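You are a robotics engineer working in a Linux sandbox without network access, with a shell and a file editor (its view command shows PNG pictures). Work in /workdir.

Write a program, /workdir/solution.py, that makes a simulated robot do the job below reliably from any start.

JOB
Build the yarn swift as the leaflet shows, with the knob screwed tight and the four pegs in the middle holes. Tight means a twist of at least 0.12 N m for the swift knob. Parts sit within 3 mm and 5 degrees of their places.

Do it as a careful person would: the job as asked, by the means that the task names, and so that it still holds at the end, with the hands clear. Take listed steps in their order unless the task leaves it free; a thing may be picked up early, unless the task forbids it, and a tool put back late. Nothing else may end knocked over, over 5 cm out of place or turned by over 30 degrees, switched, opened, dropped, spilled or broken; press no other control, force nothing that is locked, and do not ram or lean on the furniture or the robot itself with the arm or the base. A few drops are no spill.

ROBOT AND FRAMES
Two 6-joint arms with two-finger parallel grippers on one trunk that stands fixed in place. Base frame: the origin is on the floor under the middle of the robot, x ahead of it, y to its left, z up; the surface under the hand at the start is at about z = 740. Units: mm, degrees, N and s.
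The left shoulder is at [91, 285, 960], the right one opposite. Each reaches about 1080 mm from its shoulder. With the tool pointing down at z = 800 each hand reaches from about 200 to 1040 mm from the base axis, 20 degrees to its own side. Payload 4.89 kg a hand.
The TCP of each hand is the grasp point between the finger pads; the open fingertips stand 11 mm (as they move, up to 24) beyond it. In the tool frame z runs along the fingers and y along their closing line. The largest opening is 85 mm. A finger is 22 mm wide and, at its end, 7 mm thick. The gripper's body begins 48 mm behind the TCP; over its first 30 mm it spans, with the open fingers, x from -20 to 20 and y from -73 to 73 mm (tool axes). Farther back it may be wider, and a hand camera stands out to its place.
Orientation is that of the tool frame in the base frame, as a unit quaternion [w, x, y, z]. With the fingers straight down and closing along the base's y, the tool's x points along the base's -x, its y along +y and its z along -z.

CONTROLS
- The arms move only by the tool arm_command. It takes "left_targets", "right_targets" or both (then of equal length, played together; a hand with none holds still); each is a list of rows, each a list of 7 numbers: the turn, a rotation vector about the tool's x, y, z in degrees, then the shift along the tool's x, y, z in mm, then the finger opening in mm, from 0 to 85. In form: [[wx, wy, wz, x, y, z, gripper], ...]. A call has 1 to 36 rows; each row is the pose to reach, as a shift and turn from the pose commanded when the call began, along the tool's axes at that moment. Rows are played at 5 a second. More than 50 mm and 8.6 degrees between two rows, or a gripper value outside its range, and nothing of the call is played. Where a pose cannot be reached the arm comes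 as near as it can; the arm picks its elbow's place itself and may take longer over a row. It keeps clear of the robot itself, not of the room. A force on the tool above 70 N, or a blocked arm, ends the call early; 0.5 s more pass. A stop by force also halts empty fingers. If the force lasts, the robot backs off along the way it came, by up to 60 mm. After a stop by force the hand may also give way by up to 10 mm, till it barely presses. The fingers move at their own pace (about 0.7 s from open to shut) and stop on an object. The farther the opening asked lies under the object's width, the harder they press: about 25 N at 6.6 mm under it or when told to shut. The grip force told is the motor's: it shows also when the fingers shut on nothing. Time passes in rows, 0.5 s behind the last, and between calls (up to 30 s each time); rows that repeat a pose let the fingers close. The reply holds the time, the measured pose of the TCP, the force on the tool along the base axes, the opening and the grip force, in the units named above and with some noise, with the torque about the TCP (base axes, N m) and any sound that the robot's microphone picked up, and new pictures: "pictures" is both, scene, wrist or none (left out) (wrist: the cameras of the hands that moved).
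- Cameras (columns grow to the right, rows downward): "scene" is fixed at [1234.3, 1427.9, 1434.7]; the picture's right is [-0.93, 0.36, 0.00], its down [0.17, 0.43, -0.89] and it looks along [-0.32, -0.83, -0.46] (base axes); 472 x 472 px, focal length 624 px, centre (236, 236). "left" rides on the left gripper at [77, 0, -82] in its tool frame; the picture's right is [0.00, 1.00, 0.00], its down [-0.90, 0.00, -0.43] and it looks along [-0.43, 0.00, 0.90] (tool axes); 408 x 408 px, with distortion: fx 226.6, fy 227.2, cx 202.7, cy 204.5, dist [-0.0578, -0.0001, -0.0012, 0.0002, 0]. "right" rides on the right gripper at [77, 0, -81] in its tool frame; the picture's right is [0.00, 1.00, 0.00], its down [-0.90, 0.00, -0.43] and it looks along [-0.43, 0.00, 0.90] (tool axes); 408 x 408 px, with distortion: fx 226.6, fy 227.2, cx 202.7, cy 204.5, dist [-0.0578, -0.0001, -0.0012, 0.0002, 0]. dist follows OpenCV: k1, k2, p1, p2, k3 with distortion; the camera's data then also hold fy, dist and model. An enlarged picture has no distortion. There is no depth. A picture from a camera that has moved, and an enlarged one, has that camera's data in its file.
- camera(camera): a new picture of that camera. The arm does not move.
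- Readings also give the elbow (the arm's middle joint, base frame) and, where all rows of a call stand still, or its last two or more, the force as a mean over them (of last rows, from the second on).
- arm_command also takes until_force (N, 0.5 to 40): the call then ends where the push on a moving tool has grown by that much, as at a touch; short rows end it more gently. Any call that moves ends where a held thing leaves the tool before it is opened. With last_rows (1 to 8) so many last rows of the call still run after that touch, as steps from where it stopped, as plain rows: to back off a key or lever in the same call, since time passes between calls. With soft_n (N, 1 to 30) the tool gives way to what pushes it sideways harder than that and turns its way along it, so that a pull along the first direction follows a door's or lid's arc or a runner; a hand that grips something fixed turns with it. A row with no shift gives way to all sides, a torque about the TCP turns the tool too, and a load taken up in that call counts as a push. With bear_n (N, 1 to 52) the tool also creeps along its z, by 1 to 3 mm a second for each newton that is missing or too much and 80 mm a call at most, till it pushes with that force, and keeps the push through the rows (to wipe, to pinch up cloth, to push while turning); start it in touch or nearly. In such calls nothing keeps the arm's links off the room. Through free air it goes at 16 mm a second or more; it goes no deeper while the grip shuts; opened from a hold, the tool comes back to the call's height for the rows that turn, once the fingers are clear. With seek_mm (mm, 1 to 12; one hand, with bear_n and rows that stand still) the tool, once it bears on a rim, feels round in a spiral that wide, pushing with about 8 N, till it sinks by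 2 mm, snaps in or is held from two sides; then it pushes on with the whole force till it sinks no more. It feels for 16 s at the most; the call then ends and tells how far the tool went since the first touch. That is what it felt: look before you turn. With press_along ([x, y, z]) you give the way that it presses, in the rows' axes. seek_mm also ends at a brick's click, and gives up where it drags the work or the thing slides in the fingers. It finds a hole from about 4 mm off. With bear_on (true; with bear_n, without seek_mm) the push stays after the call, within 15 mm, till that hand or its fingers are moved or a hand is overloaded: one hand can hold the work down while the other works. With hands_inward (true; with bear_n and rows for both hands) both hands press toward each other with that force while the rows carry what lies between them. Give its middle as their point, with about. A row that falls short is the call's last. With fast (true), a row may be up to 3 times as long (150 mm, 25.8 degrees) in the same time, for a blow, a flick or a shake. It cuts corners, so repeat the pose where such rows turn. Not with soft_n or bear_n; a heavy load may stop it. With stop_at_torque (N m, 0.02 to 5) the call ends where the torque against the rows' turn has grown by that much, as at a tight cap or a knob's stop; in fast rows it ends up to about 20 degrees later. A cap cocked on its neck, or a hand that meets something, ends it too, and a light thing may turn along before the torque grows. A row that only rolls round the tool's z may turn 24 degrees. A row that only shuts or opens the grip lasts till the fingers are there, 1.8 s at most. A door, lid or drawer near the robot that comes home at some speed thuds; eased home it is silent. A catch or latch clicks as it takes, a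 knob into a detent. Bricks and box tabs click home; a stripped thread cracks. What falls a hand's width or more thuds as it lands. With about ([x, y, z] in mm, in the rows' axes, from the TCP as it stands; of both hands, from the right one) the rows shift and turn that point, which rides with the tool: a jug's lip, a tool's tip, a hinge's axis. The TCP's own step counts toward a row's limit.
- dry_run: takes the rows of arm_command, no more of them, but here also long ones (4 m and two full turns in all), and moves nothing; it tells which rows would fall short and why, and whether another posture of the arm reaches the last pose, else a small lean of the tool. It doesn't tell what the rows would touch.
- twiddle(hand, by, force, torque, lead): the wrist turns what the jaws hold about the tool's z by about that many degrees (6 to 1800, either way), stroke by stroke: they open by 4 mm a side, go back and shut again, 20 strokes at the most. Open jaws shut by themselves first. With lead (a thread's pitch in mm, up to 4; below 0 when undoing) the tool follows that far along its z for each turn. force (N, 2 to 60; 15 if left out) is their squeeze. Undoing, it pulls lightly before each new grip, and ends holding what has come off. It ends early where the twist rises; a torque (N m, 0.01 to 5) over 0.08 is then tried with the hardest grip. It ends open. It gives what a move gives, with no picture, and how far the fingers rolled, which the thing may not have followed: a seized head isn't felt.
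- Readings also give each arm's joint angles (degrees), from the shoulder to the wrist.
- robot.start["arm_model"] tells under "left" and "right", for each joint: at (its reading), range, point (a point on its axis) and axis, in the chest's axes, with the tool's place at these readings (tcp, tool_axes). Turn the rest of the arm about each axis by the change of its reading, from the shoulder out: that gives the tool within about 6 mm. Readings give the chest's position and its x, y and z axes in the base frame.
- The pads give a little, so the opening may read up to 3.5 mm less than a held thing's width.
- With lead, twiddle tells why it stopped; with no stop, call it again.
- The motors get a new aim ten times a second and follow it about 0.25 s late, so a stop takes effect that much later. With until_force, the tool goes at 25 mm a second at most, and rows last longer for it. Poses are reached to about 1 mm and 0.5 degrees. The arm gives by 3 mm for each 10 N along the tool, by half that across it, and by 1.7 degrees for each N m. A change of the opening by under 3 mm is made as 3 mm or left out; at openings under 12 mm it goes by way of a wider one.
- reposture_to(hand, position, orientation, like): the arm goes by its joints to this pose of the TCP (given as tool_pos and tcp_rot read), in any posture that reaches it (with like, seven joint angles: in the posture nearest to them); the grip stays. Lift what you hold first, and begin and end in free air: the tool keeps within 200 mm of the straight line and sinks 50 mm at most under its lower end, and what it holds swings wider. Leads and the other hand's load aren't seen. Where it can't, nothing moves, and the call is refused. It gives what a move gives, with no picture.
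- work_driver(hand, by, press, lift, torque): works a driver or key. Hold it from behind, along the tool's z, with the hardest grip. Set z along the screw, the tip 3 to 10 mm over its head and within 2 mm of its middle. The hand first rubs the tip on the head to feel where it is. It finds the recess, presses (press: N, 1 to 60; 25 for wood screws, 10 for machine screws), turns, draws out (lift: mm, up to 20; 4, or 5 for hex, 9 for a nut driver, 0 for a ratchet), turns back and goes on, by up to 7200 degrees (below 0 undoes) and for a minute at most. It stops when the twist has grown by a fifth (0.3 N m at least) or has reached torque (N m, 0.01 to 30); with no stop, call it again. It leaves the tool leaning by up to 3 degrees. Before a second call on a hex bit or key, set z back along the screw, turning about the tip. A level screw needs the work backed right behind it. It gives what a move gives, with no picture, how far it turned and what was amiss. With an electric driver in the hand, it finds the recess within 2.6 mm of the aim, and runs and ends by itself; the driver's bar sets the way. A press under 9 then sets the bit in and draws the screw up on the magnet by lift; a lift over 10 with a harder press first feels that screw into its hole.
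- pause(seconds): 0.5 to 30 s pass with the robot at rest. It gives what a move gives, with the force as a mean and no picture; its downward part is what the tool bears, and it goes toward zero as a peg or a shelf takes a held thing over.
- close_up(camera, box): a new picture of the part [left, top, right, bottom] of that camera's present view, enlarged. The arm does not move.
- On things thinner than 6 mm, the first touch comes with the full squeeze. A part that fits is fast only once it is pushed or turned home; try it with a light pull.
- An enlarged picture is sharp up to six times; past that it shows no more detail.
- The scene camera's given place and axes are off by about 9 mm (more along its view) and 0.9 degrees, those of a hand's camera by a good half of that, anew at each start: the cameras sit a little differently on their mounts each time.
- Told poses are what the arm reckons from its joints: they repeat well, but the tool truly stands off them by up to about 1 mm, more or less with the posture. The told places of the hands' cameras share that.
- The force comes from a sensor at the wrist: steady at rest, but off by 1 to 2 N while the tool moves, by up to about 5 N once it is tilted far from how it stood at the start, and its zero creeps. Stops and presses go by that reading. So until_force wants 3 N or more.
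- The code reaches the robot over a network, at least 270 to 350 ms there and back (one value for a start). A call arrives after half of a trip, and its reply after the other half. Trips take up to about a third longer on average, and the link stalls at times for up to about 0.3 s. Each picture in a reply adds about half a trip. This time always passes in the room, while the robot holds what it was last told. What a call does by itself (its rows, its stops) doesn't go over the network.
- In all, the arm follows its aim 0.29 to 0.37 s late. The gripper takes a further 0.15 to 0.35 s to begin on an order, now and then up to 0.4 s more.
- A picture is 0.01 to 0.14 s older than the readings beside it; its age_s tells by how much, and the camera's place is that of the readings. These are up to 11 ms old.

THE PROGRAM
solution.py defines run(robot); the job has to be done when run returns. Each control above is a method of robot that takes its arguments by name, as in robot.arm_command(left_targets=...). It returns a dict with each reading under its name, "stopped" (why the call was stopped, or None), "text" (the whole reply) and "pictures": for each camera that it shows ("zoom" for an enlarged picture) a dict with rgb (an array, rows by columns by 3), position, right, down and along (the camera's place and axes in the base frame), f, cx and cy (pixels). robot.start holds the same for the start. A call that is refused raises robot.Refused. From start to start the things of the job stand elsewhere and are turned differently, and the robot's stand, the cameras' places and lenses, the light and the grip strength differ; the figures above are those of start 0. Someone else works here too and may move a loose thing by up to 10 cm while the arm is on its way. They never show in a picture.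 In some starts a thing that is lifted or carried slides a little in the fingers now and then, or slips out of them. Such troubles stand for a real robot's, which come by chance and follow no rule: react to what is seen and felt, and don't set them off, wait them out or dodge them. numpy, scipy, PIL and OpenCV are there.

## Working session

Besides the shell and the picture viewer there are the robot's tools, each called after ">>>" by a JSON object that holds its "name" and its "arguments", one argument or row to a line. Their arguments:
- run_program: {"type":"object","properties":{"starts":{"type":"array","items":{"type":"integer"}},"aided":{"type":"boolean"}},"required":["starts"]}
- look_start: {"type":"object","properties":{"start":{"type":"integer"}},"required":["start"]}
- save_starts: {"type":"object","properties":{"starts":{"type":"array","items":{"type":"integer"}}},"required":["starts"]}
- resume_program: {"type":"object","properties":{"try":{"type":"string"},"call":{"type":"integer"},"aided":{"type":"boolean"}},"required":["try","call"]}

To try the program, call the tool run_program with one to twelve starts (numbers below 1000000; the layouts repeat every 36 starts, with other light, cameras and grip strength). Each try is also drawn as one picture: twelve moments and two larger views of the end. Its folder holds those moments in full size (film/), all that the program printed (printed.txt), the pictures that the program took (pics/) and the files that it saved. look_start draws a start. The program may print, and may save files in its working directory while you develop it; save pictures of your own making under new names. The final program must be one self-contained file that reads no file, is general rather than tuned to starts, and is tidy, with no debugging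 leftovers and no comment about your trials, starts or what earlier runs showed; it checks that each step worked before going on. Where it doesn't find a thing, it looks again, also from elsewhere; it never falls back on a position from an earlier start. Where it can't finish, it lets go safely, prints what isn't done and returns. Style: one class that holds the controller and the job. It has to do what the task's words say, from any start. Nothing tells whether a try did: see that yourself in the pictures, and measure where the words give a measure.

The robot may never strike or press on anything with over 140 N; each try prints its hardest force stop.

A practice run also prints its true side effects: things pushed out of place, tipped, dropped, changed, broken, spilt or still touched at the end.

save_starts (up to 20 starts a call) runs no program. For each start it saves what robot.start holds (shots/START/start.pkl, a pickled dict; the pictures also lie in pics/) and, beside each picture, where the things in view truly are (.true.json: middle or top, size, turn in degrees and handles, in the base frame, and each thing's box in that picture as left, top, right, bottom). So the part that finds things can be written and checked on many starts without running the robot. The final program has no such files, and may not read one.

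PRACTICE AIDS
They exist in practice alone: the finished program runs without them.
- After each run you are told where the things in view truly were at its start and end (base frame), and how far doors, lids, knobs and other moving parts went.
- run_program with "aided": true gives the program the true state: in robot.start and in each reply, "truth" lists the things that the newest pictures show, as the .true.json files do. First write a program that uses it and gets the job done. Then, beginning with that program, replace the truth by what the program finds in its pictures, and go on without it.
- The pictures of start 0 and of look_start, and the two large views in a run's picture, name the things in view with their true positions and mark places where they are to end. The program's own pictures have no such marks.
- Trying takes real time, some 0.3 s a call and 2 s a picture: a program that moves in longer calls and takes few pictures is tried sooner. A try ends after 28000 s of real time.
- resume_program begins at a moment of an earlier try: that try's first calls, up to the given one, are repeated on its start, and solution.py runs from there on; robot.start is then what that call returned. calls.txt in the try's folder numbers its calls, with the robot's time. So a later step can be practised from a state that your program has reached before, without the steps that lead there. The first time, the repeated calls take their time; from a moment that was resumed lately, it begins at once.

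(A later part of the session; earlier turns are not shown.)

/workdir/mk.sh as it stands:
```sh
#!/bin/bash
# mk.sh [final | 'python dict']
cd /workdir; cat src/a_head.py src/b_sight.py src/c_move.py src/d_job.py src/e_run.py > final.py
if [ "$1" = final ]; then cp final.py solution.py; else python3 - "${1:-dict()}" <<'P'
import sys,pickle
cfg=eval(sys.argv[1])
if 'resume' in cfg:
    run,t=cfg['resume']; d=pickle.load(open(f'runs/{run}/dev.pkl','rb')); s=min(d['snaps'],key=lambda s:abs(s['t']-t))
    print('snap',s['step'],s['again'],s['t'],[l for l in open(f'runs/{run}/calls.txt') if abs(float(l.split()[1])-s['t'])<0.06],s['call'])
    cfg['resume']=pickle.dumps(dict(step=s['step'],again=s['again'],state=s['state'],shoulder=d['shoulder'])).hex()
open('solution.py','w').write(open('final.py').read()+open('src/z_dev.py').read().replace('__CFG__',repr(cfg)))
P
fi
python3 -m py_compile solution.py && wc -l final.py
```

```bash
cd /workdir && sed -n 291,560p src/b_sight.py; cat src/z_dev.py
```

```text
    @staticmethod
    def peaks(score, grid, apart, floor, count):
        rows, columns = np.nonzero((score == ndimage.maximum_filter(score, apart)) & (score > floor))
        order = np.argsort(-score[rows, columns])[:count]
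        return grid[rows[order], columns[order]]

    def round_spots(self, pic, kind, z, count):
        """Middles of the likeliest pale round patches of this part's size at height z."""
        radius = self.SIZE[kind][0] / 2
        pitch = radius / 7
        grid, colour, seen = self.plan_view(pic, z, pitch)
        colour = np.sqrt(colour + 10)
        inside = self.disc_means(colour, pitch, 0.55 * radius, 0.9 * radius, 8)
        around = self.disc_means(colour, pitch, 1.12 * radius, 1.45 * radius, 8)
        r, g, _ = np.moveaxis(inside ** 2, 3, 0)
        pale = (r > 0.88 * g) & (r > 100)
        score = np.sort(np.linalg.norm(around - inside, axis=3) * pale, 0)[2:5].mean(0)
        score -= 0.7 * np.linalg.norm(inside.std(0), axis=2) + (pale.sum(0) < 7) * 9
        if kind != 'base':
            bore = inside.mean(0) - self.disc_means(colour, pitch, 0, 3.5)[0]
            score += np.minimum(bore.mean(2), 3) * (score > 0)
        score *= self.disc_means(seen.astype(np.float32), pitch, 0, 1.3 * radius)[0] > 0.85
        return self.peaks(score, grid, 9, 0.5, count)

    def tinted_spots(self, pic, kind, z, count):
        """Middles of the small patches at height z that stand out most by this part's colour, whatever their shape."""
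        _, width, height = self.SIZE[kind]
        pitch = width / 14
        grid, colour, seen = self.plan_view(pic, z, pitch)
        r, g, b = np.moveaxis(np.sqrt(colour + 10), 2, 0)
        tint = {'knob': (g + b) / 2 - r, 'collar': g - b, 'bush': np.minimum(r, b) - 10}[kind]
        around = np.sort(self.disc_means(tint, pitch, 0.65 * width, 0.9 * width, 8), 0)[-2]
        score = self.disc_means(tint, pitch, 0, 0.6 * height)[0] - np.maximum(around, 1)
        score *= self.disc_means(seen.astype(np.float32), pitch, 0, 0.65 * width)[0] > 0.85
        return self.peaks(score, grid, 13, 0.75, count)

    def spot_base(self, pic):
        for spot in self.round_spots(pic, 'base', self.table + 28, 3):
            base = self.fit([(pic, 'base')], self.thing('base', spot - 28 * UP), (20, 20, 8, 0, 0, 0), 15)
            if base.match > 0.55 and abs(base.p[2] - self.table) < 22:
                return self.thing('base', self.at_height(pic, base.p + 25 * UP, self.table + 25) - 25 * UP)
        return None

    def spot_discs(self, pic, kind):
        """Bushes, collars or knobs that the picture seems to show lying flat, the likeliest first."""
        height, found = self.SIZE[kind][2], []
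        spots = self.tinted_spots if kind == 'knob' else self.round_spots
        for spot in spots(pic, kind, self.table + 12 + height, 4):
            disc = self.fit([(pic, kind)], self.thing(kind, spot - height * UP), (8, 8, 10, 0, 0, 0), 6)
            if disc.match > 0.6 and -20 < disc.p[2] - self.table < 85:
                found.append(disc)
        return found

    def disc_guesses(self, pic, kind):
        """Where to look closer for a bush, collar or knob: at those that seem flat, then at patches of its colour."""
        flat = self.spot_discs(pic, kind)
        patches = [self.thing(kind, spot - self.SIZE[kind][2] / 2 * UP)
                   for spot in self.tinted_spots(pic, kind, self.table + 22, 3)]
        return flat + [patch for patch in patches if all(self.apart(patch, disc) > 20 for disc in flat)]

    def fit_fallen_disc(self, pic, disc):
        """The best fit of a bush, collar or knob that leans or lies tipped over about where this one is."""
        fits = []
        for tilt in (55, 90, 180) if disc.kind == 'knob' else (25, 55, 90):
            for way in range(0, 360, 30 if tilt < 180 else 360):
                guess = self.thing(disc.kind, disc.p, self.turned(way, tilt))
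                guess.p += self.middle(disc) - self.middle(guess)
                fits.append(self.fit([(pic, 'fallen ' + disc.kind)], guess, (8, 8, 8, 10, 10, 0), 10))
        return max(fits, key=lambda fit: fit.match * fit.worth)

    def peg_spots(self, pic, z, downs, on_table=None):
        """Likely pegs with their balls at height z, as (ball, way from the ball to the tip)."""
        grid, _, seen = self.plan_view(pic, z + 55 * downs[0][2], 2.5)
        r, g, b = np.moveaxis(pic['smooth'], 2, 0)
        brown = ((r / (g + 1) - 1.06) / 0.17).clip(0, 1) * (r > 1.2 * b) * self.unhidden(pic)
        colour = np.sqrt(pic['smooth'] + 10)
        stations = [(depth, 6.1 + depth / 68, a) for depth in (22, 38, 54, 70, 86, 100) for a in (90, 270)]
        stations += [(0, 9.5, a) for a in range(60, 301, 40)] + [(self.SHOULDER, 6, a) for a in (-30, 30)]
        depth, radius, angle = np.array(stations).T
        maybe = seen & (self.sample(cv2.blur(brown, (5, 5)), self.project(pic, grid)) > 0.4)
        if on_table:
            maybe &= on_table(self.at_height(pic, grid, self.table)) > 9
        cells = np.flatnonzero(maybe)[:30000]
        score, way = np.zeros(seen.size), np.zeros(seen.size, int)
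        for index, down in enumerate(downs if len(cells) else ()):
            balls = grid.reshape(-1, 1, 3)[cells] - 55 * down
            likely = (self.sample(brown, self.project(pic, balls + np.outer([0, 28, 78, 98], down))) > 0.3).sum(1) > 2
            if not likely.any():
                continue
            balls = balls[likely]
            ray = balls - self.camera(pic)[0]
            side = np.cross(down, ray) + 1e-9
            onward = np.cross(ray, side)
            side, onward = (v / np.linalg.norm(v, axis=2, keepdims=True) for v in (side, onward))
            out = np.cos(np.radians(angle))[:, None] * onward + np.sin(np.radians(angle))[:, None] * side
            inner, outer = (self.project(pic, balls + depth[:, None] * down + (radius + k)[:, None] * out)
                            for k in (-2.5, 3))
            step = np.linalg.norm(self.sample(colour, inner) - self.sample(colour, outer), axis=2)
            value = np.zeros(seen.size)
            value[cells[likely]] = (self.sample(brown, inner) * step / (step + 2)).mean(1)
            way[value > score] = index
            score = np.maximum(score, value)
        spots = self.peaks(score.reshape(seen.shape), np.dstack([grid, way.reshape(seen.shape)]), 11, 0.3, 8)
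        return [(spot[:3] - 55 * downs[int(spot[3])], downs[int(spot[3])]) for spot in spots]

    def spot_pegs(self, pic):
        """The pegs that stand in their board."""
        ground, pic, found = self.ground(pic), self.past(pic, self.seated.values()), []
        off_table = self.depth_in(ground, ~(ground.bare | ground.covered))
        for ball, _ in self.peg_spots(pic, self.table + 20 + self.SHOULDER, [-UP]):
            peg = self.fit([(pic, 'seated peg')], self.thing('peg', ball), (6, 6, 1, 0.5, 0.5, 0), 4)
            if peg.match > 0.72 and off_table(peg.p) < 60 and all(self.apart(peg, other) > 25 for other in found):
                found.append(peg)
        return found

    def past(self, pic, things):
        """The picture without the parts of it that these things take up."""
        return dict(pic, covers=[self.cloud(thing) for thing in things])

    def past_known_things(self, pic, top):
        """The picture without the pegs, and without the swift's arms unless a thing with this top stands over them."""
        arms = [self.built[kind] for kind in self.ARMS if kind in self.built and top < self.table + 100]
        return self.past(pic, [*arms, *self.pegs, *self.seated.values()])

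    def fit_fallen_peg(self, pic, peg, thorough=False):
        """The best fit near this peg, taken either way round; but it cannot stand on its ball."""
        guesses = peg, self.pointing('peg', 2 * self.middle(peg) - peg.p, peg.R[:, 2])
        fits = [self.fit([(pic, 'peg')], guess, (8, 8, 8, 6, 6, 0), 8) for guess in guesses]
        if thorough:
            fits += [self.range_peg([pic], fit) for fit in fits if 0.35 < fit.match < 0.85]
        return max(fits, key=lambda fit: fit.worth * (self.tilt(fit) < 155))

    def range_peg(self, pics, peg):
        """The best fit in the pictures, of all the heights and slopes at which the first may show this peg."""
        hinge = np.cross(peg.p - pics[0]['position'], peg.R[:, 2])
        guesses = [peg]
        for height, swing in itertools.product((9.5, 27, 45, 60, 75, 95, 115, 135, 155, 185), range(-60, 61, 15)):
            ball = self.at_height(pics[0], peg.p, self.table + height)
            down = Rotation.from_rotvec(swing * hinge / np.linalg.norm(hinge), degrees=True).apply(-peg.R[:, 2])
            if -8 < height + self.TIP * down[2] < 110:
                guesses.append(self.pointing('peg', ball, down))
        fits = [self.fit([(pic, 'peg') for pic in pics], guess, (8, 8, 8, 6, 6, 0), 8) for guess in guesses]
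        return max(fits, key=lambda fit: fit.worth)

    def spot_fallen_pegs(self, whole):
        """Pegs that lie, lean or stand somewhere on the table, the likeliest first."""
        ground, found = self.ground(whole), []
        on_table = self.depth_in(ground, ground.bare | ground.covered)
        lyings = (9.5, 90), (30, 90), (73, 90), (60, 63), (9.5, 117), (110, 38), (140, 15), (155, 0), (185, 0)
        for height, tilt in lyings:
            pic = self.past_known_things(whole, self.table + height)
            downs = [-self.turned(way, tilt)[:, 2] for way in range(0, 360, 6 if tilt else 360)]
            for ball, down in self.peg_spots(pic, self.table + height, downs, on_table)[:2]:
                peg = self.fit_fallen_peg(pic, self.pointing('peg', ball, down))
                if peg.match > 0.6 and peg.worth > 90 * self.showing(peg) and -15 < peg.p[2] - self.table < 200:
                    found.append(peg)
        return sorted(found, key=lambda peg: -peg.worth / self.showing(peg))

    def showing(self, peg):
        """About what share of a peg's outline is seen from above."""
        return 0.55 + 0.45 * np.sin(np.radians(self.tilt(peg)))

    def arm_guesses(self, pic, z):
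        """Where an arm's two middle holes may be, going by the rows of three holes near height z."""
        grid, colour, seen = self.plan_view(pic, z, 1.5)
        red = np.sqrt(colour[..., 0] + 10)
        depth = np.sort(self.disc_means(red, 1.5, 7.5, 12, 8), 0)[1] - self.disc_means(red, 1.5, 0, 3.5)[0]
        holes, eye = self.peaks(depth * seen, grid, 9, 1.0, 60), self.camera(pic)[0]
        rows = [((first + last) / 2, (last - first) / 70) for first, last in itertools.combinations(holes, 2)
                if 52 < np.linalg.norm(last - first) < 92
                and np.linalg.norm(holes - (first + last) / 2, axis=1).min() < 3]
        for (middle, way), side in itertools.product(rows, (1, -1)):
            apart = np.linalg.norm(middle + np.outer([235, 270, 305], side * way)[:, None] - holes, axis=2)
            index, hole = np.unravel_index(apart.argmin(), apart.shape)
            if apart.min() < 13:
                way = (holes[hole] - middle) / (235 + 35 * index)
                yield [eye + (end - eye) / np.linalg.norm(way) for end in (middle, middle + 270 * way)]
        pairs = [pair for pair in itertools.combinations(rows, 2) if np.linalg.norm(pair[1][0] - pair[0][0]) > 150]
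        for pair, slope in itertools.product(pairs, (0, -0.15, 0.15, -0.3, 0.3)):
            line = self.heading(self.bearing(pair[1][0] - pair[0][0]))
            if all(np.linalg.norm(np.cross(way, line)) < 0.1 for _, way in pair):
                along = line * np.sqrt(1 - slope ** 2) + slope * UP
                ends = [eye + (middle - eye) * abs(along @ line - slope * ((middle - eye) @ line) / (z - eye[2]))
                        / np.linalg.norm(way) for middle, way in pair]
                if np.linalg.norm(ends[1] - ends[0] - 270 * along) < 40:
                    yield ends

    def spot_arms(self, pic, z):
        """The arms whose undersides are near height z."""
        found = []
        for first, last in self.arm_guesses(pic, z + 18):
            way = (last - first) / np.linalg.norm(last - first)
            guess = self.arm_along('arm', (first + last) / 2, way)
            guess.p -= 9 * guess.R[:, 2]
            if any(abs(arm.R[:, 0] @ way) > 0.9 and self.apart(arm, guess) < 25 for arm in found):
                continue
            for pitch in (0, 5) if way[2] == 0 else (5,):
                arm = self.fit([(pic, 'arm')], guess, (5, 5, 8, 0, pitch, 3), 3)
                if arm.pieces >= 4 and arm.match > 0.7:
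                    found.append(arm)
                    break
        return found

    def notch_side(self, pic, arm):
        """Which arm it is: the one with its notch up shows two steps across its top."""
        close = self.enlarge(pic, arm.p + 18 * UP, 45)
        across = np.linspace(-11, 11, 12)
        along = np.arange(-26, 26.1, 0.5)
        top = np.stack(np.meshgrid(along, across, [18.0]), -1)[:, :, 0]
        profile = self.sample(close['smooth'], self.project(close, arm.p + top @ arm.R.T))
        step = np.linalg.norm(np.median(profile[:, 3:] - profile[:, :-3], 0), axis=1)
        at = (along[3:] + along[:-3]) / 2
        steps = [step[abs(at - side * 16.25) < 2].max() for side in (1, -1)]
        return 'lower arm' if min(steps) > 6 and max(steps) > 20 else 'upper arm'

    def spot_arms_on_edge(self, pic):
        """Long, narrow strips of pale wood on the table, the likeliest first."""
        grid, colour, seen = self.plan_view(pic, self.table + 20, 3)
        warmth = (colour[..., 0] - colour[..., 2]).clip(0, 60) * seen
        offsets, scores = np.stack(np.meshgrid(*[np.arange(-210, 211, 3)] * 2), -1), []
        for way in range(0, 180, 2):
            along, across = np.moveaxis(abs(offsets @ self.turned(way)[:2, :2]), 2, 0)
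            inside = (along < 186) & (across < 8)
            around = (along < 210) & (across < 34) & ((along > 196) | (across > 22))
            scores.append(cv2.filter2D(warmth, -1, inside / inside.sum() - around / around.sum()))
        spots = self.peaks(np.max(scores, 0), np.dstack([grid, 2 * np.argmax(scores, 0)]), 21, 22, 3)
        guesses = [self.thing('arm on edge', spot[:3] - 20 * UP, self.turned(spot[3])) for spot in spots]
        arms = [self.fit([(pic, 'arm on edge')], guess, (8, 8, 4, 0, 1, 3), 8) for guess in guesses]
        ground = self.ground(pic)
        on_table = self.depth_in(ground, ground.bare | ground.covered)
        return [arm for arm in arms if arm.match > 0.6 and on_table(arm.p) > 20]

    def notch_to_the_left(self, pic, arm):
        """An arm on edge, with its y axis turned to the side of its notch; None if no notch shows."""
        close = self.enlarge(pic, arm.p + 32 * UP, 70)
        top = np.stack(np.meshgrid(np.arange(-60, 61), (-5.5, -3.5, 3.5, 5.5), [32.0]), -1)[:, :, 0]
        strips = self.sample(close['smooth'], self.project(close, arm.p + top @ arm.R.T)).reshape(2, 2, -1, 3).mean(1)
        other = np.linalg.norm(strips - np.median(strips, 1, keepdims=True), axis=2)
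        right, left = ndimage.minimum_filter1d(other, 22)[:, 35:-35].max(1)
        if abs(left - right) < 12:
            return None
        return self.arm_along(arm.kind, self.middle(arm), np.sign(left - right) * arm.R[:, 0])

    def ground(self, pic):
        """Grid points on the table's plane, with masks: bare mat, covered by something, and pale."""
        grid, colour, seen = self.plan_view(pic, self.table, 3)
        green = (colour[..., 1] > 1.07 * colour[..., 0] + 3) & seen
        green = ndimage.binary_opening(green, iterations=2)
        green = ndimage.binary_closing(green, iterations=3) & seen
        labels, count = ndimage.label(green)
        sizes = ndimage.sum(green, labels, range(count + 1))
        green &= sizes[labels] > 500
        table = np.zeros(green.shape, np.uint8)
        if green.any():
            cv2.fillConvexPoly(table, cv2.convexHull(cv2.findNonZero(green.astype(np.uint8))), 1)
        inner = ndimage.binary_erosion(table, iterations=3)
        pale = (colour.min(2) > 0.82 * colour.max(2)) & (colour.min(2) > 130) & seen & ~green
        return Record(grid=grid, bare=green, covered=inner & seen & ~green, pale=pale)

    @staticmethod
    def depth_in(ground, mask):
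        """A function that tells how far points lie inside a mask of the ground."""
        depth = 3 * ndimage.distance_transform_edt(mask)

        def at(points):
            cells = ((points - ground.grid[0, 0]) / 3).round().astype(int).clip(0, len(depth) - 1)
            return depth[cells[..., 1], cells[..., 0]]
        return at

import pickle, traceback, sys, copy, os, json, time
CFG=__CFG__
STATE=('opening','mount','table','base','held','taken_at','loose','pegs','built','seated','leaflet')
class Dev(SwiftBuilder):
    def __init__(self, robot):
        me=self; me.ncall=0
        class Spy:
            Refused=robot.Refused; start=robot.start
            def __getattr__(s,n):
                f=getattr(robot,n)
                def g(**k):
                    r=f(**k); me.ncall+=1
                    if n=='arm_command' and 'right_targets' in k: me.reading=r; me.say('right',r['right_tool_pos'],r['right_joint angles'],r['right_finger_gap'],r['right_force'],r['stopped'] or '')
                    if n in('twiddle','pause'):
                        me.reading=r; me.say(n,r['left_tool_pos'],r['left_finger_gap'],r['stopped'],[l[:200] for l in r['text'].split('\n') if l and not l.startswith(('left','right','time','chest','stopped'))])
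                    return r
                return g
        if CFG.get('resume'):
            robot.start.setdefault('arm_model',{'left':{'point':[[0,0,0]]}})
        super().__init__(Spy()); self.pics=[]; self.fits=[]; self.snaps=[]; self.out=open('dev.txt','w')
        self.rng=np.random.default_rng(int(robot.start['pictures']['left']['rgb'].sum())+CFG.get('seed',0) if not CFG.get('resume') else CFG.get('seed',0))
        self.faults=dict(CFG.get('faults',{})); self.skip=0
        if CFG.get('resume'):
            self.shoulder=CFG['shoulder']; self.__dict__.update(CFG['state']); self.skip=CFG['step']
    def say(self,*a):
        print('%6.1f'%self.reading['time'],*a,file=self.out); self.out.flush()
    def prepared(self,pic):
        p=super().prepared(pic); p['id']=len(self.pics); f=sys._getframe(2); names=[]
        while f and len(names)<3: names.append(f.f_code.co_name); f=f.f_back
        p['who']='<'.join(names); p['t']=self.reading['time']; self.pics.append({k:v for k,v in p.items() if k!='smooth'}); return p
    def fit(self,views,thing,spread,slack,**kw):
        r=super().fit(views,thing,spread,slack,**kw); f=sys._getframe(1); who=f.f_code.co_name
        if who in('<listcomp>','<genexpr>'): who=f.f_back.f_code.co_name
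        self.fits.append(dict(who=who,views=[(p['id'],k) for p,k in views],thing=self.thing(thing.kind,thing.p,thing.R),spread=spread,slack=slack,kw=kw,res=self.thing(r.kind,r.p,r.R),match=r.match,mount=self.mount.copy(),table=self.table))
        if not who.startswith(('spot_','trial','range_peg','fit_fallen_')): self.say('fit#%d'%(len(self.fits)-1),who,[(p['id'],k) for p,k in views][:2],'m%.2f n%d'%(r.match,r.pieces),r.p.round(1),'d',(thing.R.T@(r.p-thing.p)).round(1),Rotation.from_matrix(thing.R.T@r.R).as_rotvec(degrees=True).round(1))
        return r
    def check_peg(self,pic):
        a=self.in_hand(); n=len(self.fits); ok=super().check_peg(pic); b=self.in_hand()
        self.say('check_peg',pic['id'],ok,len(self.fits)-n,'m%.2f'%max(f['match'] for f in self.fits[n:]),(b.p-a.p).round(1),Rotation.from_matrix(a.R.T@b.R).as_rotvec(degrees=True).round(1)); return ok
    def site_cost(self,c):
        r=super().site_cost(c)
        if c is self.base.p: self.say('site_cost',round(r,1),c.round())
        return r
    def take(self,thing,p,a,**k):
        super().take(thing,p,a,**k); self.fuse=None
        if self.faults.get(thing.kind,0)>0 and self.rng.random()<CFG.get('p',1):
            self.faults[thing.kind]-=1; self.fuse=int(self.rng.integers(*CFG.get('rows',(2,34))))
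    def command(self,rows,**o):
        if self.held and getattr(self,'fuse',None) is not None and not o:
            if self.fuse<len(rows):
                t=[[*map(float,r),0.] for r in rows[:self.fuse+1]]; w=self.gap()+5
                t+=[t[-1][:6]+[w]]*4
                self.reading=self.robot.arm_command(left_targets=t); self.say('FAULT drop',self.held.kind,self.in_hand().p.round()); self.fuse=None
                rows=np.zeros((3,6))
            else: self.fuse-=len(rows)
        try: return super().command(rows,**o)
        finally:
            r=self.reading; f=sys._getframe(1); names=[]
            while f and len(names)<4:
                if f.f_code.co_name not in('move','lift','<lambda>','st','attempt'): names.append(f.f_code.co_name)
                f=f.f_back
            extra=[l[:110] for l in r['text'].split('\n') if l and not l.startswith(('left_','right_','time','chest','left joints allow','right joints allow')) and 'as was asked' not in l]
            self.say('cmd','<'.join(names[:3]),r['left_tool_pos'],self.attitude().round(0),'g',r['left_finger_gap'],'F',r['left_force'],{k:v for k,v in o.items() if k not in('press_along','about')} or '','TOUCH' if r['stopped'] else '',('load %s'%self.in_hand().p.round(1)) if self.held else '',extra or '')
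    def attempt(self,name,step):
        self.nstep=getattr(self,'nstep',-1)+1
        if self.nstep<self.skip or (self.nstep>CFG.get('last',99) and name!='hands clear'): return True
        self.say('=====',name); first=[CFG.get('resume') and self.nstep==self.skip and CFG['again']]
        def st(again):
            again=again or first[0]
            self.snaps.append(dict(step=self.nstep,again=again,t=self.reading['time'],call=self.ncall,state=copy.deepcopy({k:getattr(self,k) for k in STATE})))
            try: step(again)
            except Exception as e: self.say('!!!!!',repr(e)); raise
        return super().attempt(name,st)
def run(robot):
    if CFG.get('resume'): CFG.update(pickle.loads(bytes.fromhex(CFG['resume'])))
    b=Dev(robot); import builtins; real=builtins.print
    globals()['print']=lambda *a,**k: None if (not k and str(a[0]).startswith('done')) else real(*a,**k)
    try: b.build()
    except Exception: real(traceback.format_exc()[-400:])
    finally:
        for p in b.pics:
            p['rgb']=cv2.imencode('.png',np.ascontiguousarray(p['rgb']))[1]
        pickle.dump(dict(pics=b.pics,fits=b.fits,mount=b.mount,table=b.table,snaps=b.snaps,shoulder=b.shoulder),open('dev.pkl','wb'))
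```

```bash
cd /workdir && rm -rf src_v5 && cp -r src src_v5 && ./mk.sh
```

```text
2023 final.py
```

>>> {"name": "run_program", "arguments": {
  "starts": [84,85,86,87,88,89,90,91]
}}

```text
start 84: the program ran to its end; ended at 675 s after 270 calls; force stops 0; side effects: none; picture: runs/047_start84/film.png
truly, at the start (base frame, mm): swift base middle [821.0, 422.0, 780.0], turned -115.0 degrees; nylon bush middle [456.0, 314.0, 767.0], turned -121.0 degrees; swift arm middle [1014.0, 625.0, 758.0], turned -45.0 degrees; swift arm middle [966.0, 577.0, 758.0], turned -45.0 degrees; brass collar middle [422.0, 257.0, 764.0], turned -121.0 degrees; swift peg middle [520.0, 284.0, 810.0], turned -121.0 degrees; swift peg middle [535.0, 222.0, 810.0], turned -121.0 degrees; swift peg middle [472.0, 205.0, 810.0], turned -121.0 degrees; swift peg middle [487.0, 142.0, 810.0], turned -121.0 degrees; swift knob middle [391.0, 206.0, 771.0], turned -121.0 degrees; swift peg board middle [471.0, 233.0, 750.0], turned -121.0 degrees
truly, at the end (base frame, mm): swift base middle [820.0, 422.0, 780.0], turned -126.0 degrees; nylon bush middle [820.0, 423.0, 779.0], turned -142.0 degrees; swift arm middle [821.0, 422.0, 795.0], turned -11.0 degrees; swift arm middle [820.0, 422.0, 795.0], turned -101.0 degrees; brass collar middle [820.0, 422.0, 808.0], turned -142.0 degrees; swift peg middle [953.0, 396.0, 854.0], turned 179.0 degrees; swift peg middle [846.0, 555.0, 854.0], turned -115.0 degrees; swift peg middle [795.0, 290.0, 853.0], turned -120.0 degrees; swift peg middle [688.0, 449.0, 854.0], turned -120.0 degrees; swift knob middle [820.0, 422.0, 825.0], turned 122.0 degrees; swift peg board middle [471.0, 233.0, 750.0], turned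 -121.0 degrees
The swift is built.

start 85: the program ran to its end; ended at 676 s after 269 calls; force stops 0; side effects: none; picture: runs/047_start85/film.png
truly, at the start (base frame, mm): swift base middle [817.0, 294.0, 780.0], turned -142.0 degrees; nylon bush middle [566.0, 216.0, 767.0], turned -155.0 degrees; swift arm middle [1041.0, 549.0, 758.0], turned -51.0 degrees; swift arm middle [988.0, 506.0, 758.0], turned -51.0 degrees; brass collar middle [506.0, 188.0, 764.0], turned -155.0 degrees; swift peg middle [602.0, 156.0, 810.0], turned -155.0 degrees; swift peg middle [580.0, 96.0, 810.0], turned -155.0 degrees; swift peg middle [519.0, 117.0, 810.0], turned -155.0 degrees; swift peg middle [497.0, 56.0, 810.0], turned -155.0 degrees; swift knob middle [452.0, 162.0, 771.0], turned -155.0 degrees; swift peg board middle [533.0, 140.0, 750.0], turned -155.0 degrees
truly, at the end (base frame, mm): swift base middle [817.0, 294.0, 780.0], turned -143.0 degrees; nylon bush middle [818.0, 294.0, 779.0], turned -155.0 degrees; swift arm middle [818.0, 294.0, 795.0], turned -50.0 degrees; swift arm middle [818.0, 294.0, 795.0], turned -140.0 degrees; brass collar middle [817.0, 294.0, 808.0], turned 176.0 degrees; swift peg middle [905.0, 191.0, 854.0], turned 164.0 degrees; swift peg middle [921.0, 381.0, 853.0], turned -152.0 degrees; swift peg middle [714.0, 207.0, 854.0], turned -154.0 degrees; swift peg middle [731.0, 397.0, 853.0], turned -154.0 degrees; swift knob middle [817.0, 294.0, 825.0], turned 118.0 degrees; swift peg board middle [533.0, 140.0, 750.0], turned -155.0 degrees
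The swift is built.

start 86: the program ran to its end; ended at 749 s after 322 calls; force stops 0; side effects: none; picture: runs/047_start86/film.png
truly, at the start (base frame, mm): swift base middle [824.0, 282.0, 780.0], turned -159.0 degrees; nylon bush middle [592.0, 174.0, 767.0], turned -154.0 degrees; swift arm middle [1076.0, 492.0, 758.0], turned -39.0 degrees; swift arm middle [1033.0, 440.0, 758.0], turned -39.0 degrees; brass collar middle [532.0, 145.0, 764.0], turned -154.0 degrees; swift peg middle [629.0, 114.0, 810.0], turned -154.0 degrees; swift peg middle [607.0, 54.0, 810.0], turned -154.0 degrees; swift peg middle [546.0, 74.0, 810.0], turned -154.0 degrees; swift peg middle [524.0, 13.0, 810.0], turned -154.0 degrees; swift knob middle [479.0, 119.0, 771.0], turned -154.0 degrees; swift peg board middle [560.0, 98.0, 750.0], turned -154.0 degrees
truly, at the end (base frame, mm): swift base middle [824.0, 282.0, 780.0], turned -166.0 degrees; nylon bush middle [824.0, 282.0, 779.0], turned -161.0 degrees; swift arm middle [824.0, 282.0, 795.0], turned -44.0 degrees; swift arm middle [824.0, 282.0, 795.0], turned -133.0 degrees; brass collar middle [824.0, 282.0, 808.0], turned 175.0 degrees; swift peg middle [922.0, 188.0, 854.0], turned 155.0 degrees; swift peg middle [917.0, 380.0, 853.0], turned -150.0 degrees; swift peg middle [731.0, 184.0, 854.0], turned -145.0 degrees; swift peg middle [727.0, 375.0, 853.0], turned -154.0 degrees; swift knob middle [824.0, 282.0, 825.0], turned 125.0 degrees; swift peg board middle [560.0, 98.0, 750.0], turned -154.0 degrees
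upper arm crosswise: the upper arm has left the fingers
collar on the spindle: the collar has left the fingers
The swift is built.

start 87: the program ran to its end; ended at 793 s after 311 calls; force stops 0; side effects: none; picture: runs/047_start87/film.png
truly, at the start (base frame, mm): swift base middle [877.0, 302.0, 780.0], turned -134.0 degrees; nylon bush middle [589.0, 201.0, 767.0], turned -146.0 degrees; swift arm middle [1104.0, 528.0, 758.0], turned -49.0 degrees; swift arm middle [1052.0, 483.0, 758.0], turned -49.0 degrees; brass collar middle [535.0, 164.0, 764.0], turned -146.0 degrees; swift peg middle [634.0, 147.0, 810.0], turned -146.0 degrees; swift peg middle [621.0, 84.0, 810.0], turned -146.0 degrees; swift peg middle [558.0, 95.0, 810.0], turned -146.0 degrees; swift peg middle [545.0, 32.0, 810.0], turned -146.0 degrees; swift knob middle [485.0, 131.0, 771.0], turned -146.0 degrees; swift peg board middle [569.0, 121.0, 750.0], turned -146.0 degrees; yarn swift leaflet middle [986.0, -3.0, 873.0], turned -137.0 degrees
truly, at the end (base frame, mm): swift base middle [874.0, 303.0, 780.0], turned -146.0 degrees; nylon bush middle [874.0, 303.0, 779.0], turned -154.0 degrees; swift arm middle [874.0, 303.0, 795.0], turned -33.0 degrees; swift arm middle [874.0, 303.0, 795.0], turned -123.0 degrees; brass collar middle [874.0, 303.0, 808.0], turned -159.0 degrees; swift peg middle [988.0, 230.0, 853.0], turned 114.0 degrees; swift peg middle [947.0, 417.0, 853.0], turned -177.0 degrees; swift peg middle [802.0, 189.0, 854.0], turned -145.0 degrees; swift peg middle [761.0, 376.0, 854.0], turned -146.0 degrees; swift knob middle [874.0, 303.0, 825.0], turned 31.0 degrees; swift peg board middle [569.0, 121.0, 750.0], turned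 -146.0 degrees
The swift is built.

start 88: the program ran to its end; ended at 779 s after 311 calls; force stops 0; side effects: none; picture: runs/047_start88/film.png
truly, at the start (base frame, mm): swift base middle [864.0, 282.0, 780.0], turned -115.0 degrees; nylon bush middle [604.0, 169.0, 767.0], turned -150.0 degrees; swift arm middle [1099.0, 526.0, 758.0], turned -52.0 degrees; swift arm middle [1046.0, 484.0, 758.0], turned -52.0 degrees; brass collar middle [547.0, 136.0, 764.0], turned -150.0 degrees; swift peg middle [646.0, 113.0, 810.0], turned -150.0 degrees; swift peg middle [628.0, 51.0, 810.0], turned -150.0 degrees; swift peg middle [566.0, 66.0, 810.0], turned -150.0 degrees; swift peg middle [549.0, 4.0, 810.0], turned -150.0 degrees; swift knob middle [495.0, 106.0, 771.0], turned -150.0 degrees; swift peg board middle [578.0, 91.0, 750.0], turned -150.0 degrees
truly, at the end (base frame, mm): swift base middle [864.0, 282.0, 780.0], turned -116.0 degrees; nylon bush middle [865.0, 282.0, 779.0], turned -146.0 degrees; swift arm middle [864.0, 282.0, 795.0], turned -51.0 degrees; swift arm middle [864.0, 282.0, 795.0], turned 39.0 degrees; brass collar middle [864.0, 282.0, 808.0], turned 177.0 degrees; swift peg middle [949.0, 177.0, 854.0], turned 140.0 degrees; swift peg middle [969.0, 367.0, 854.0], turned 140.0 degrees; swift peg middle [759.0, 197.0, 853.0], turned -151.0 degrees; swift peg middle [780.0, 387.0, 854.0], turned -150.0 degrees; swift knob middle [864.0, 282.0, 825.0], turned 110.0 degrees; swift peg board middle [578.0, 91.0, 750.0], turned -150.0 degrees
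The swift is built.

start 89: the program ran to its end; ended at 685 s after 271 calls; force stops 0; side effects: none; picture: runs/047_start89/film.png
truly, at the start (base frame, mm): swift base middle [835.0, 410.0, 780.0], turned -104.0 degrees; nylon bush middle [493.0, 309.0, 767.0], turned -133.0 degrees; swift arm middle [1009.0, 655.0, 758.0], turned -49.0 degrees; swift arm middle [957.0, 610.0, 758.0], turned -49.0 degrees; brass collar middle [448.0, 260.0, 764.0], turned -133.0 degrees; swift peg middle [549.0, 267.0, 810.0], turned -133.0 degrees; swift peg middle [551.0, 202.0, 810.0], turned -133.0 degrees; swift peg middle [486.0, 199.0, 810.0], turned -133.0 degrees; swift peg middle [488.0, 135.0, 810.0], turned -133.0 degrees; swift knob middle [407.0, 216.0, 771.0], turned -133.0 degrees; swift peg board middle [491.0, 226.0, 750.0], turned -133.0 degrees
truly, at the end (base frame, mm): swift base middle [834.0, 410.0, 780.0], turned -110.0 degrees; nylon bush middle [834.0, 410.0, 779.0], turned -144.0 degrees; swift arm middle [834.0, 409.0, 795.0], turned -24.0 degrees; swift arm middle [834.0, 410.0, 795.0], turned -114.0 degrees; brass collar middle [834.0, 410.0, 808.0], turned -158.0 degrees; swift peg middle [957.0, 354.0, 853.0], turned 157.0 degrees; swift peg middle [890.0, 533.0, 853.0], turned -131.0 degrees; swift peg middle [778.0, 287.0, 853.0], turned -131.0 degrees; swift peg middle [711.0, 465.0, 853.0], turned -132.0 degrees; swift knob middle [834.0, 410.0, 825.0], turned -21.0 degrees; swift peg board middle [491.0, 226.0, 750.0], turned -133.0 degrees
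The swift is built.

start 90: the program ran to its end; ended at 689 s after 270 calls; force stops 0; side effects: none; picture: runs/047_start90/film.png
truly, at the start (base frame, mm): swift base middle [847.0, 239.0, 780.0], turned -122.0 degrees; nylon bush middle [653.0, 141.0, 767.0], turned -167.0 degrees; swift arm middle [1089.0, 501.0, 758.0], turned -37.0 degrees; swift arm middle [1049.0, 447.0, 758.0], turned -37.0 degrees; brass collar middle [589.0, 126.0, 764.0], turned -167.0 degrees; swift peg middle [676.0, 75.0, 810.0], turned -167.0 degrees; swift peg middle [641.0, 20.0, 810.0], turned -167.0 degrees; swift peg middle [586.0, 54.0, 810.0], turned -167.0 degrees; swift peg middle [551.0, -1.0, 810.0], turned -167.0 degrees; swift knob middle [530.0, 113.0, 771.0], turned -167.0 degrees; swift peg board middle [605.0, 74.0, 750.0], turned -167.0 degrees
truly, at the end (base frame, mm): swift base middle [841.0, 242.0, 780.0], turned -131.0 degrees; nylon bush middle [840.0, 242.0, 779.0], turned 179.0 degrees; swift arm middle [841.0, 242.0, 795.0], turned -39.0 degrees; swift arm middle [841.0, 242.0, 795.0], turned -129.0 degrees; brass collar middle [841.0, 242.0, 808.0], turned -177.0 degrees; swift peg middle [945.0, 157.0, 854.0], turned 132.0 degrees; swift peg middle [926.0, 347.0, 854.0], turned -165.0 degrees; swift peg middle [755.0, 138.0, 853.0], turned -167.0 degrees; swift peg middle [736.0, 328.0, 853.0], turned -168.0 degrees; swift knob middle [841.0, 242.0, 825.0], turned 18.0 degrees; swift peg board middle [605.0, 74.0, 750.0], turned -167.0 degrees
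The swift is built.

start 91: the program ran to its end; ended at 951 s after 398 calls; force stops 0; side effects: none; picture: runs/047_start91/film.png
truly, at the start (base frame, mm): swift base middle [884.0, 261.0, 780.0], turned -105.0 degrees; nylon bush middle [597.0, 143.0, 767.0], turned -137.0 degrees; swift arm middle [1067.0, 505.0, 758.0], turned -53.0 degrees; swift arm middle [1013.0, 464.0, 758.0], turned -53.0 degrees; brass collar middle [549.0, 97.0, 764.0], turned -137.0 degrees; swift peg middle [650.0, 97.0, 810.0], turned -137.0 degrees; swift peg middle [648.0, 32.0, 810.0], turned -137.0 degrees; swift peg middle [583.0, 33.0, 810.0], turned -137.0 degrees; swift peg middle [581.0, -31.0, 810.0], turned -137.0 degrees; swift knob middle [506.0, 56.0, 771.0], turned -137.0 degrees; swift peg board middle [590.0, 60.0, 750.0], turned -137.0 degrees
truly, at the end (base frame, mm): swift base middle [884.0, 262.0, 780.0], turned -112.0 degrees; nylon bush middle [884.0, 262.0, 779.0], turned -150.0 degrees; swift arm middle [884.0, 262.0, 795.0], turned -24.0 degrees; swift arm middle [884.0, 262.0, 795.0], turned -114.0 degrees; brass collar middle [884.0, 262.0, 808.0], turned -158.0 degrees; swift peg middle [1007.0, 207.0, 853.0], turned 123.0 degrees; swift peg middle [939.0, 385.0, 853.0], turned -168.0 degrees; swift peg middle [829.0, 138.0, 853.0], turned -136.0 degrees; swift peg middle [760.0, 317.0, 854.0], turned -137.0 degrees; swift knob middle [884.0, 262.0, 825.0], turned 51.0 degrees; swift peg board middle [590.0, 60.0, 750.0], turned -137.0 degrees
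upper arm crosswise: the upper arm has left the fingers
upper arm crosswise: the upper arm has left the fingers
upper arm crosswise: the upper arm has left the fingers
The swift is built.
```

```bash
cd /workdir && grep -h twiddle runs/047_start8[4-6]/dev.txt | cut -c1-520; grep -h -c . runs/047_start8*/printed.txt
```

```text
 394.8 twiddle [821.1, 422.8, 851.1] 45.6 None ['fingers rolled: 950.0', 'strokes: 6']
 470.0 twiddle [820.6, 422.5, 850.0] 45.6 the twist at the wrist rose to the torque asked for ['fingers rolled: 766.0', 'strokes: 7']
 405.0 twiddle [817.3, 293.9, 847.3] 47.6 None ['fingers rolled: 1000.0', 'strokes: 7']
 469.3 twiddle [817.0, 293.6, 845.9] 47.6 the twist at the wrist rose to the torque asked for ['fingers rolled: 664.0', 'strokes: 6']
 485.2 twiddle [824.3, 281.8, 847.0] 47.2 None ['fingers rolled: 1010.0', 'strokes: 7']
 550.0 twiddle [824.4, 282.2, 844.3] 47.2 the twist at the wrist rose to the torque asked for ['fingers rolled: 666.0', 'strokes: 6']
1
1
3
1
1
1
```

View /workdir/runs/047_start91/film.png

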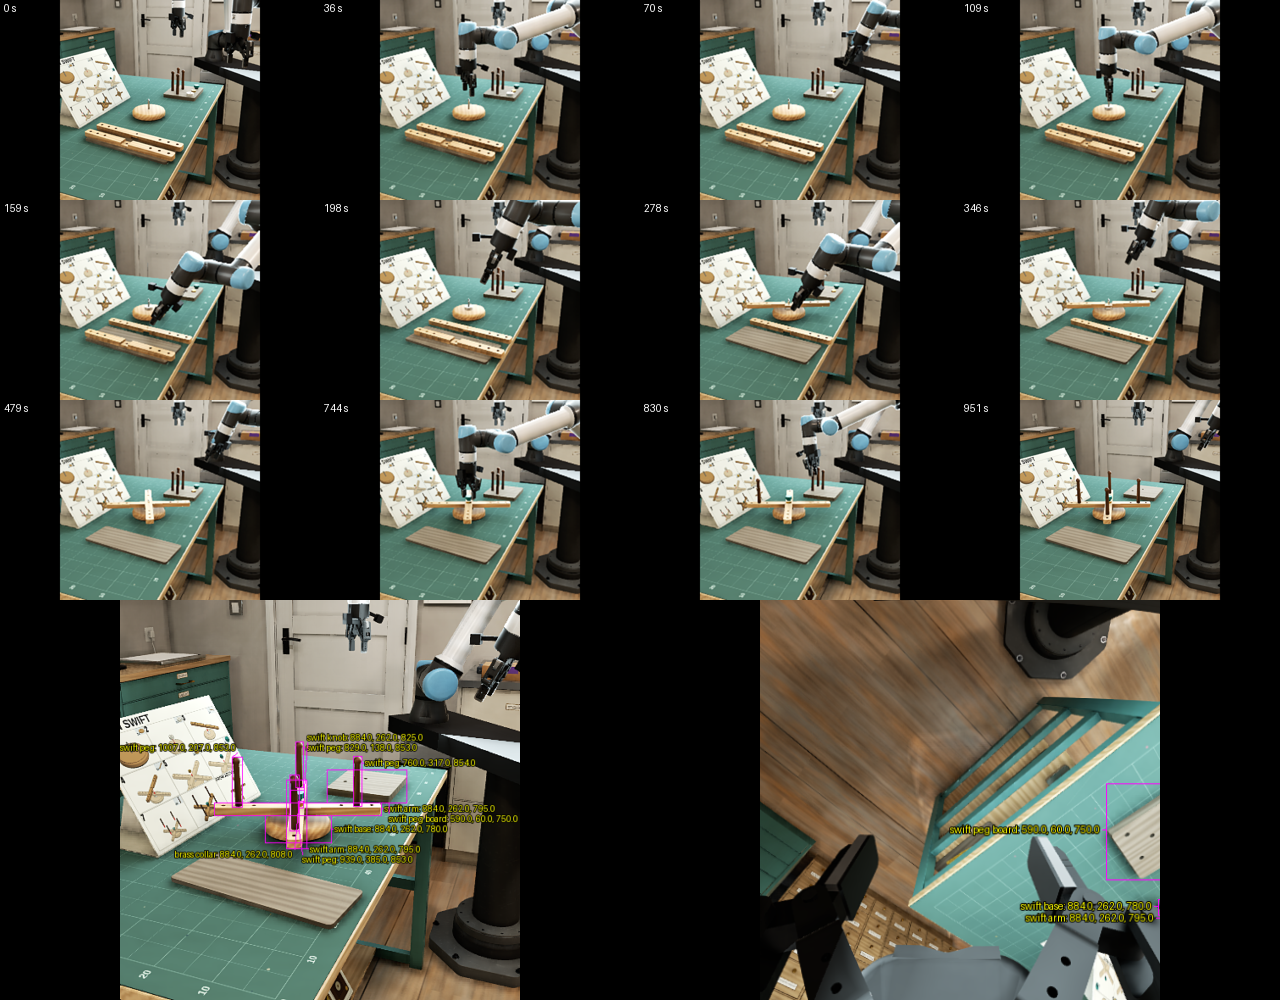

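```bash
cd /workdir && ./mk.sh "dict(faults={'peg':1,'knob':1,'bush':1,'collar':1}, seed=11, p=0.5, rows=(2,34))"
```

```text
2023 final.py
```

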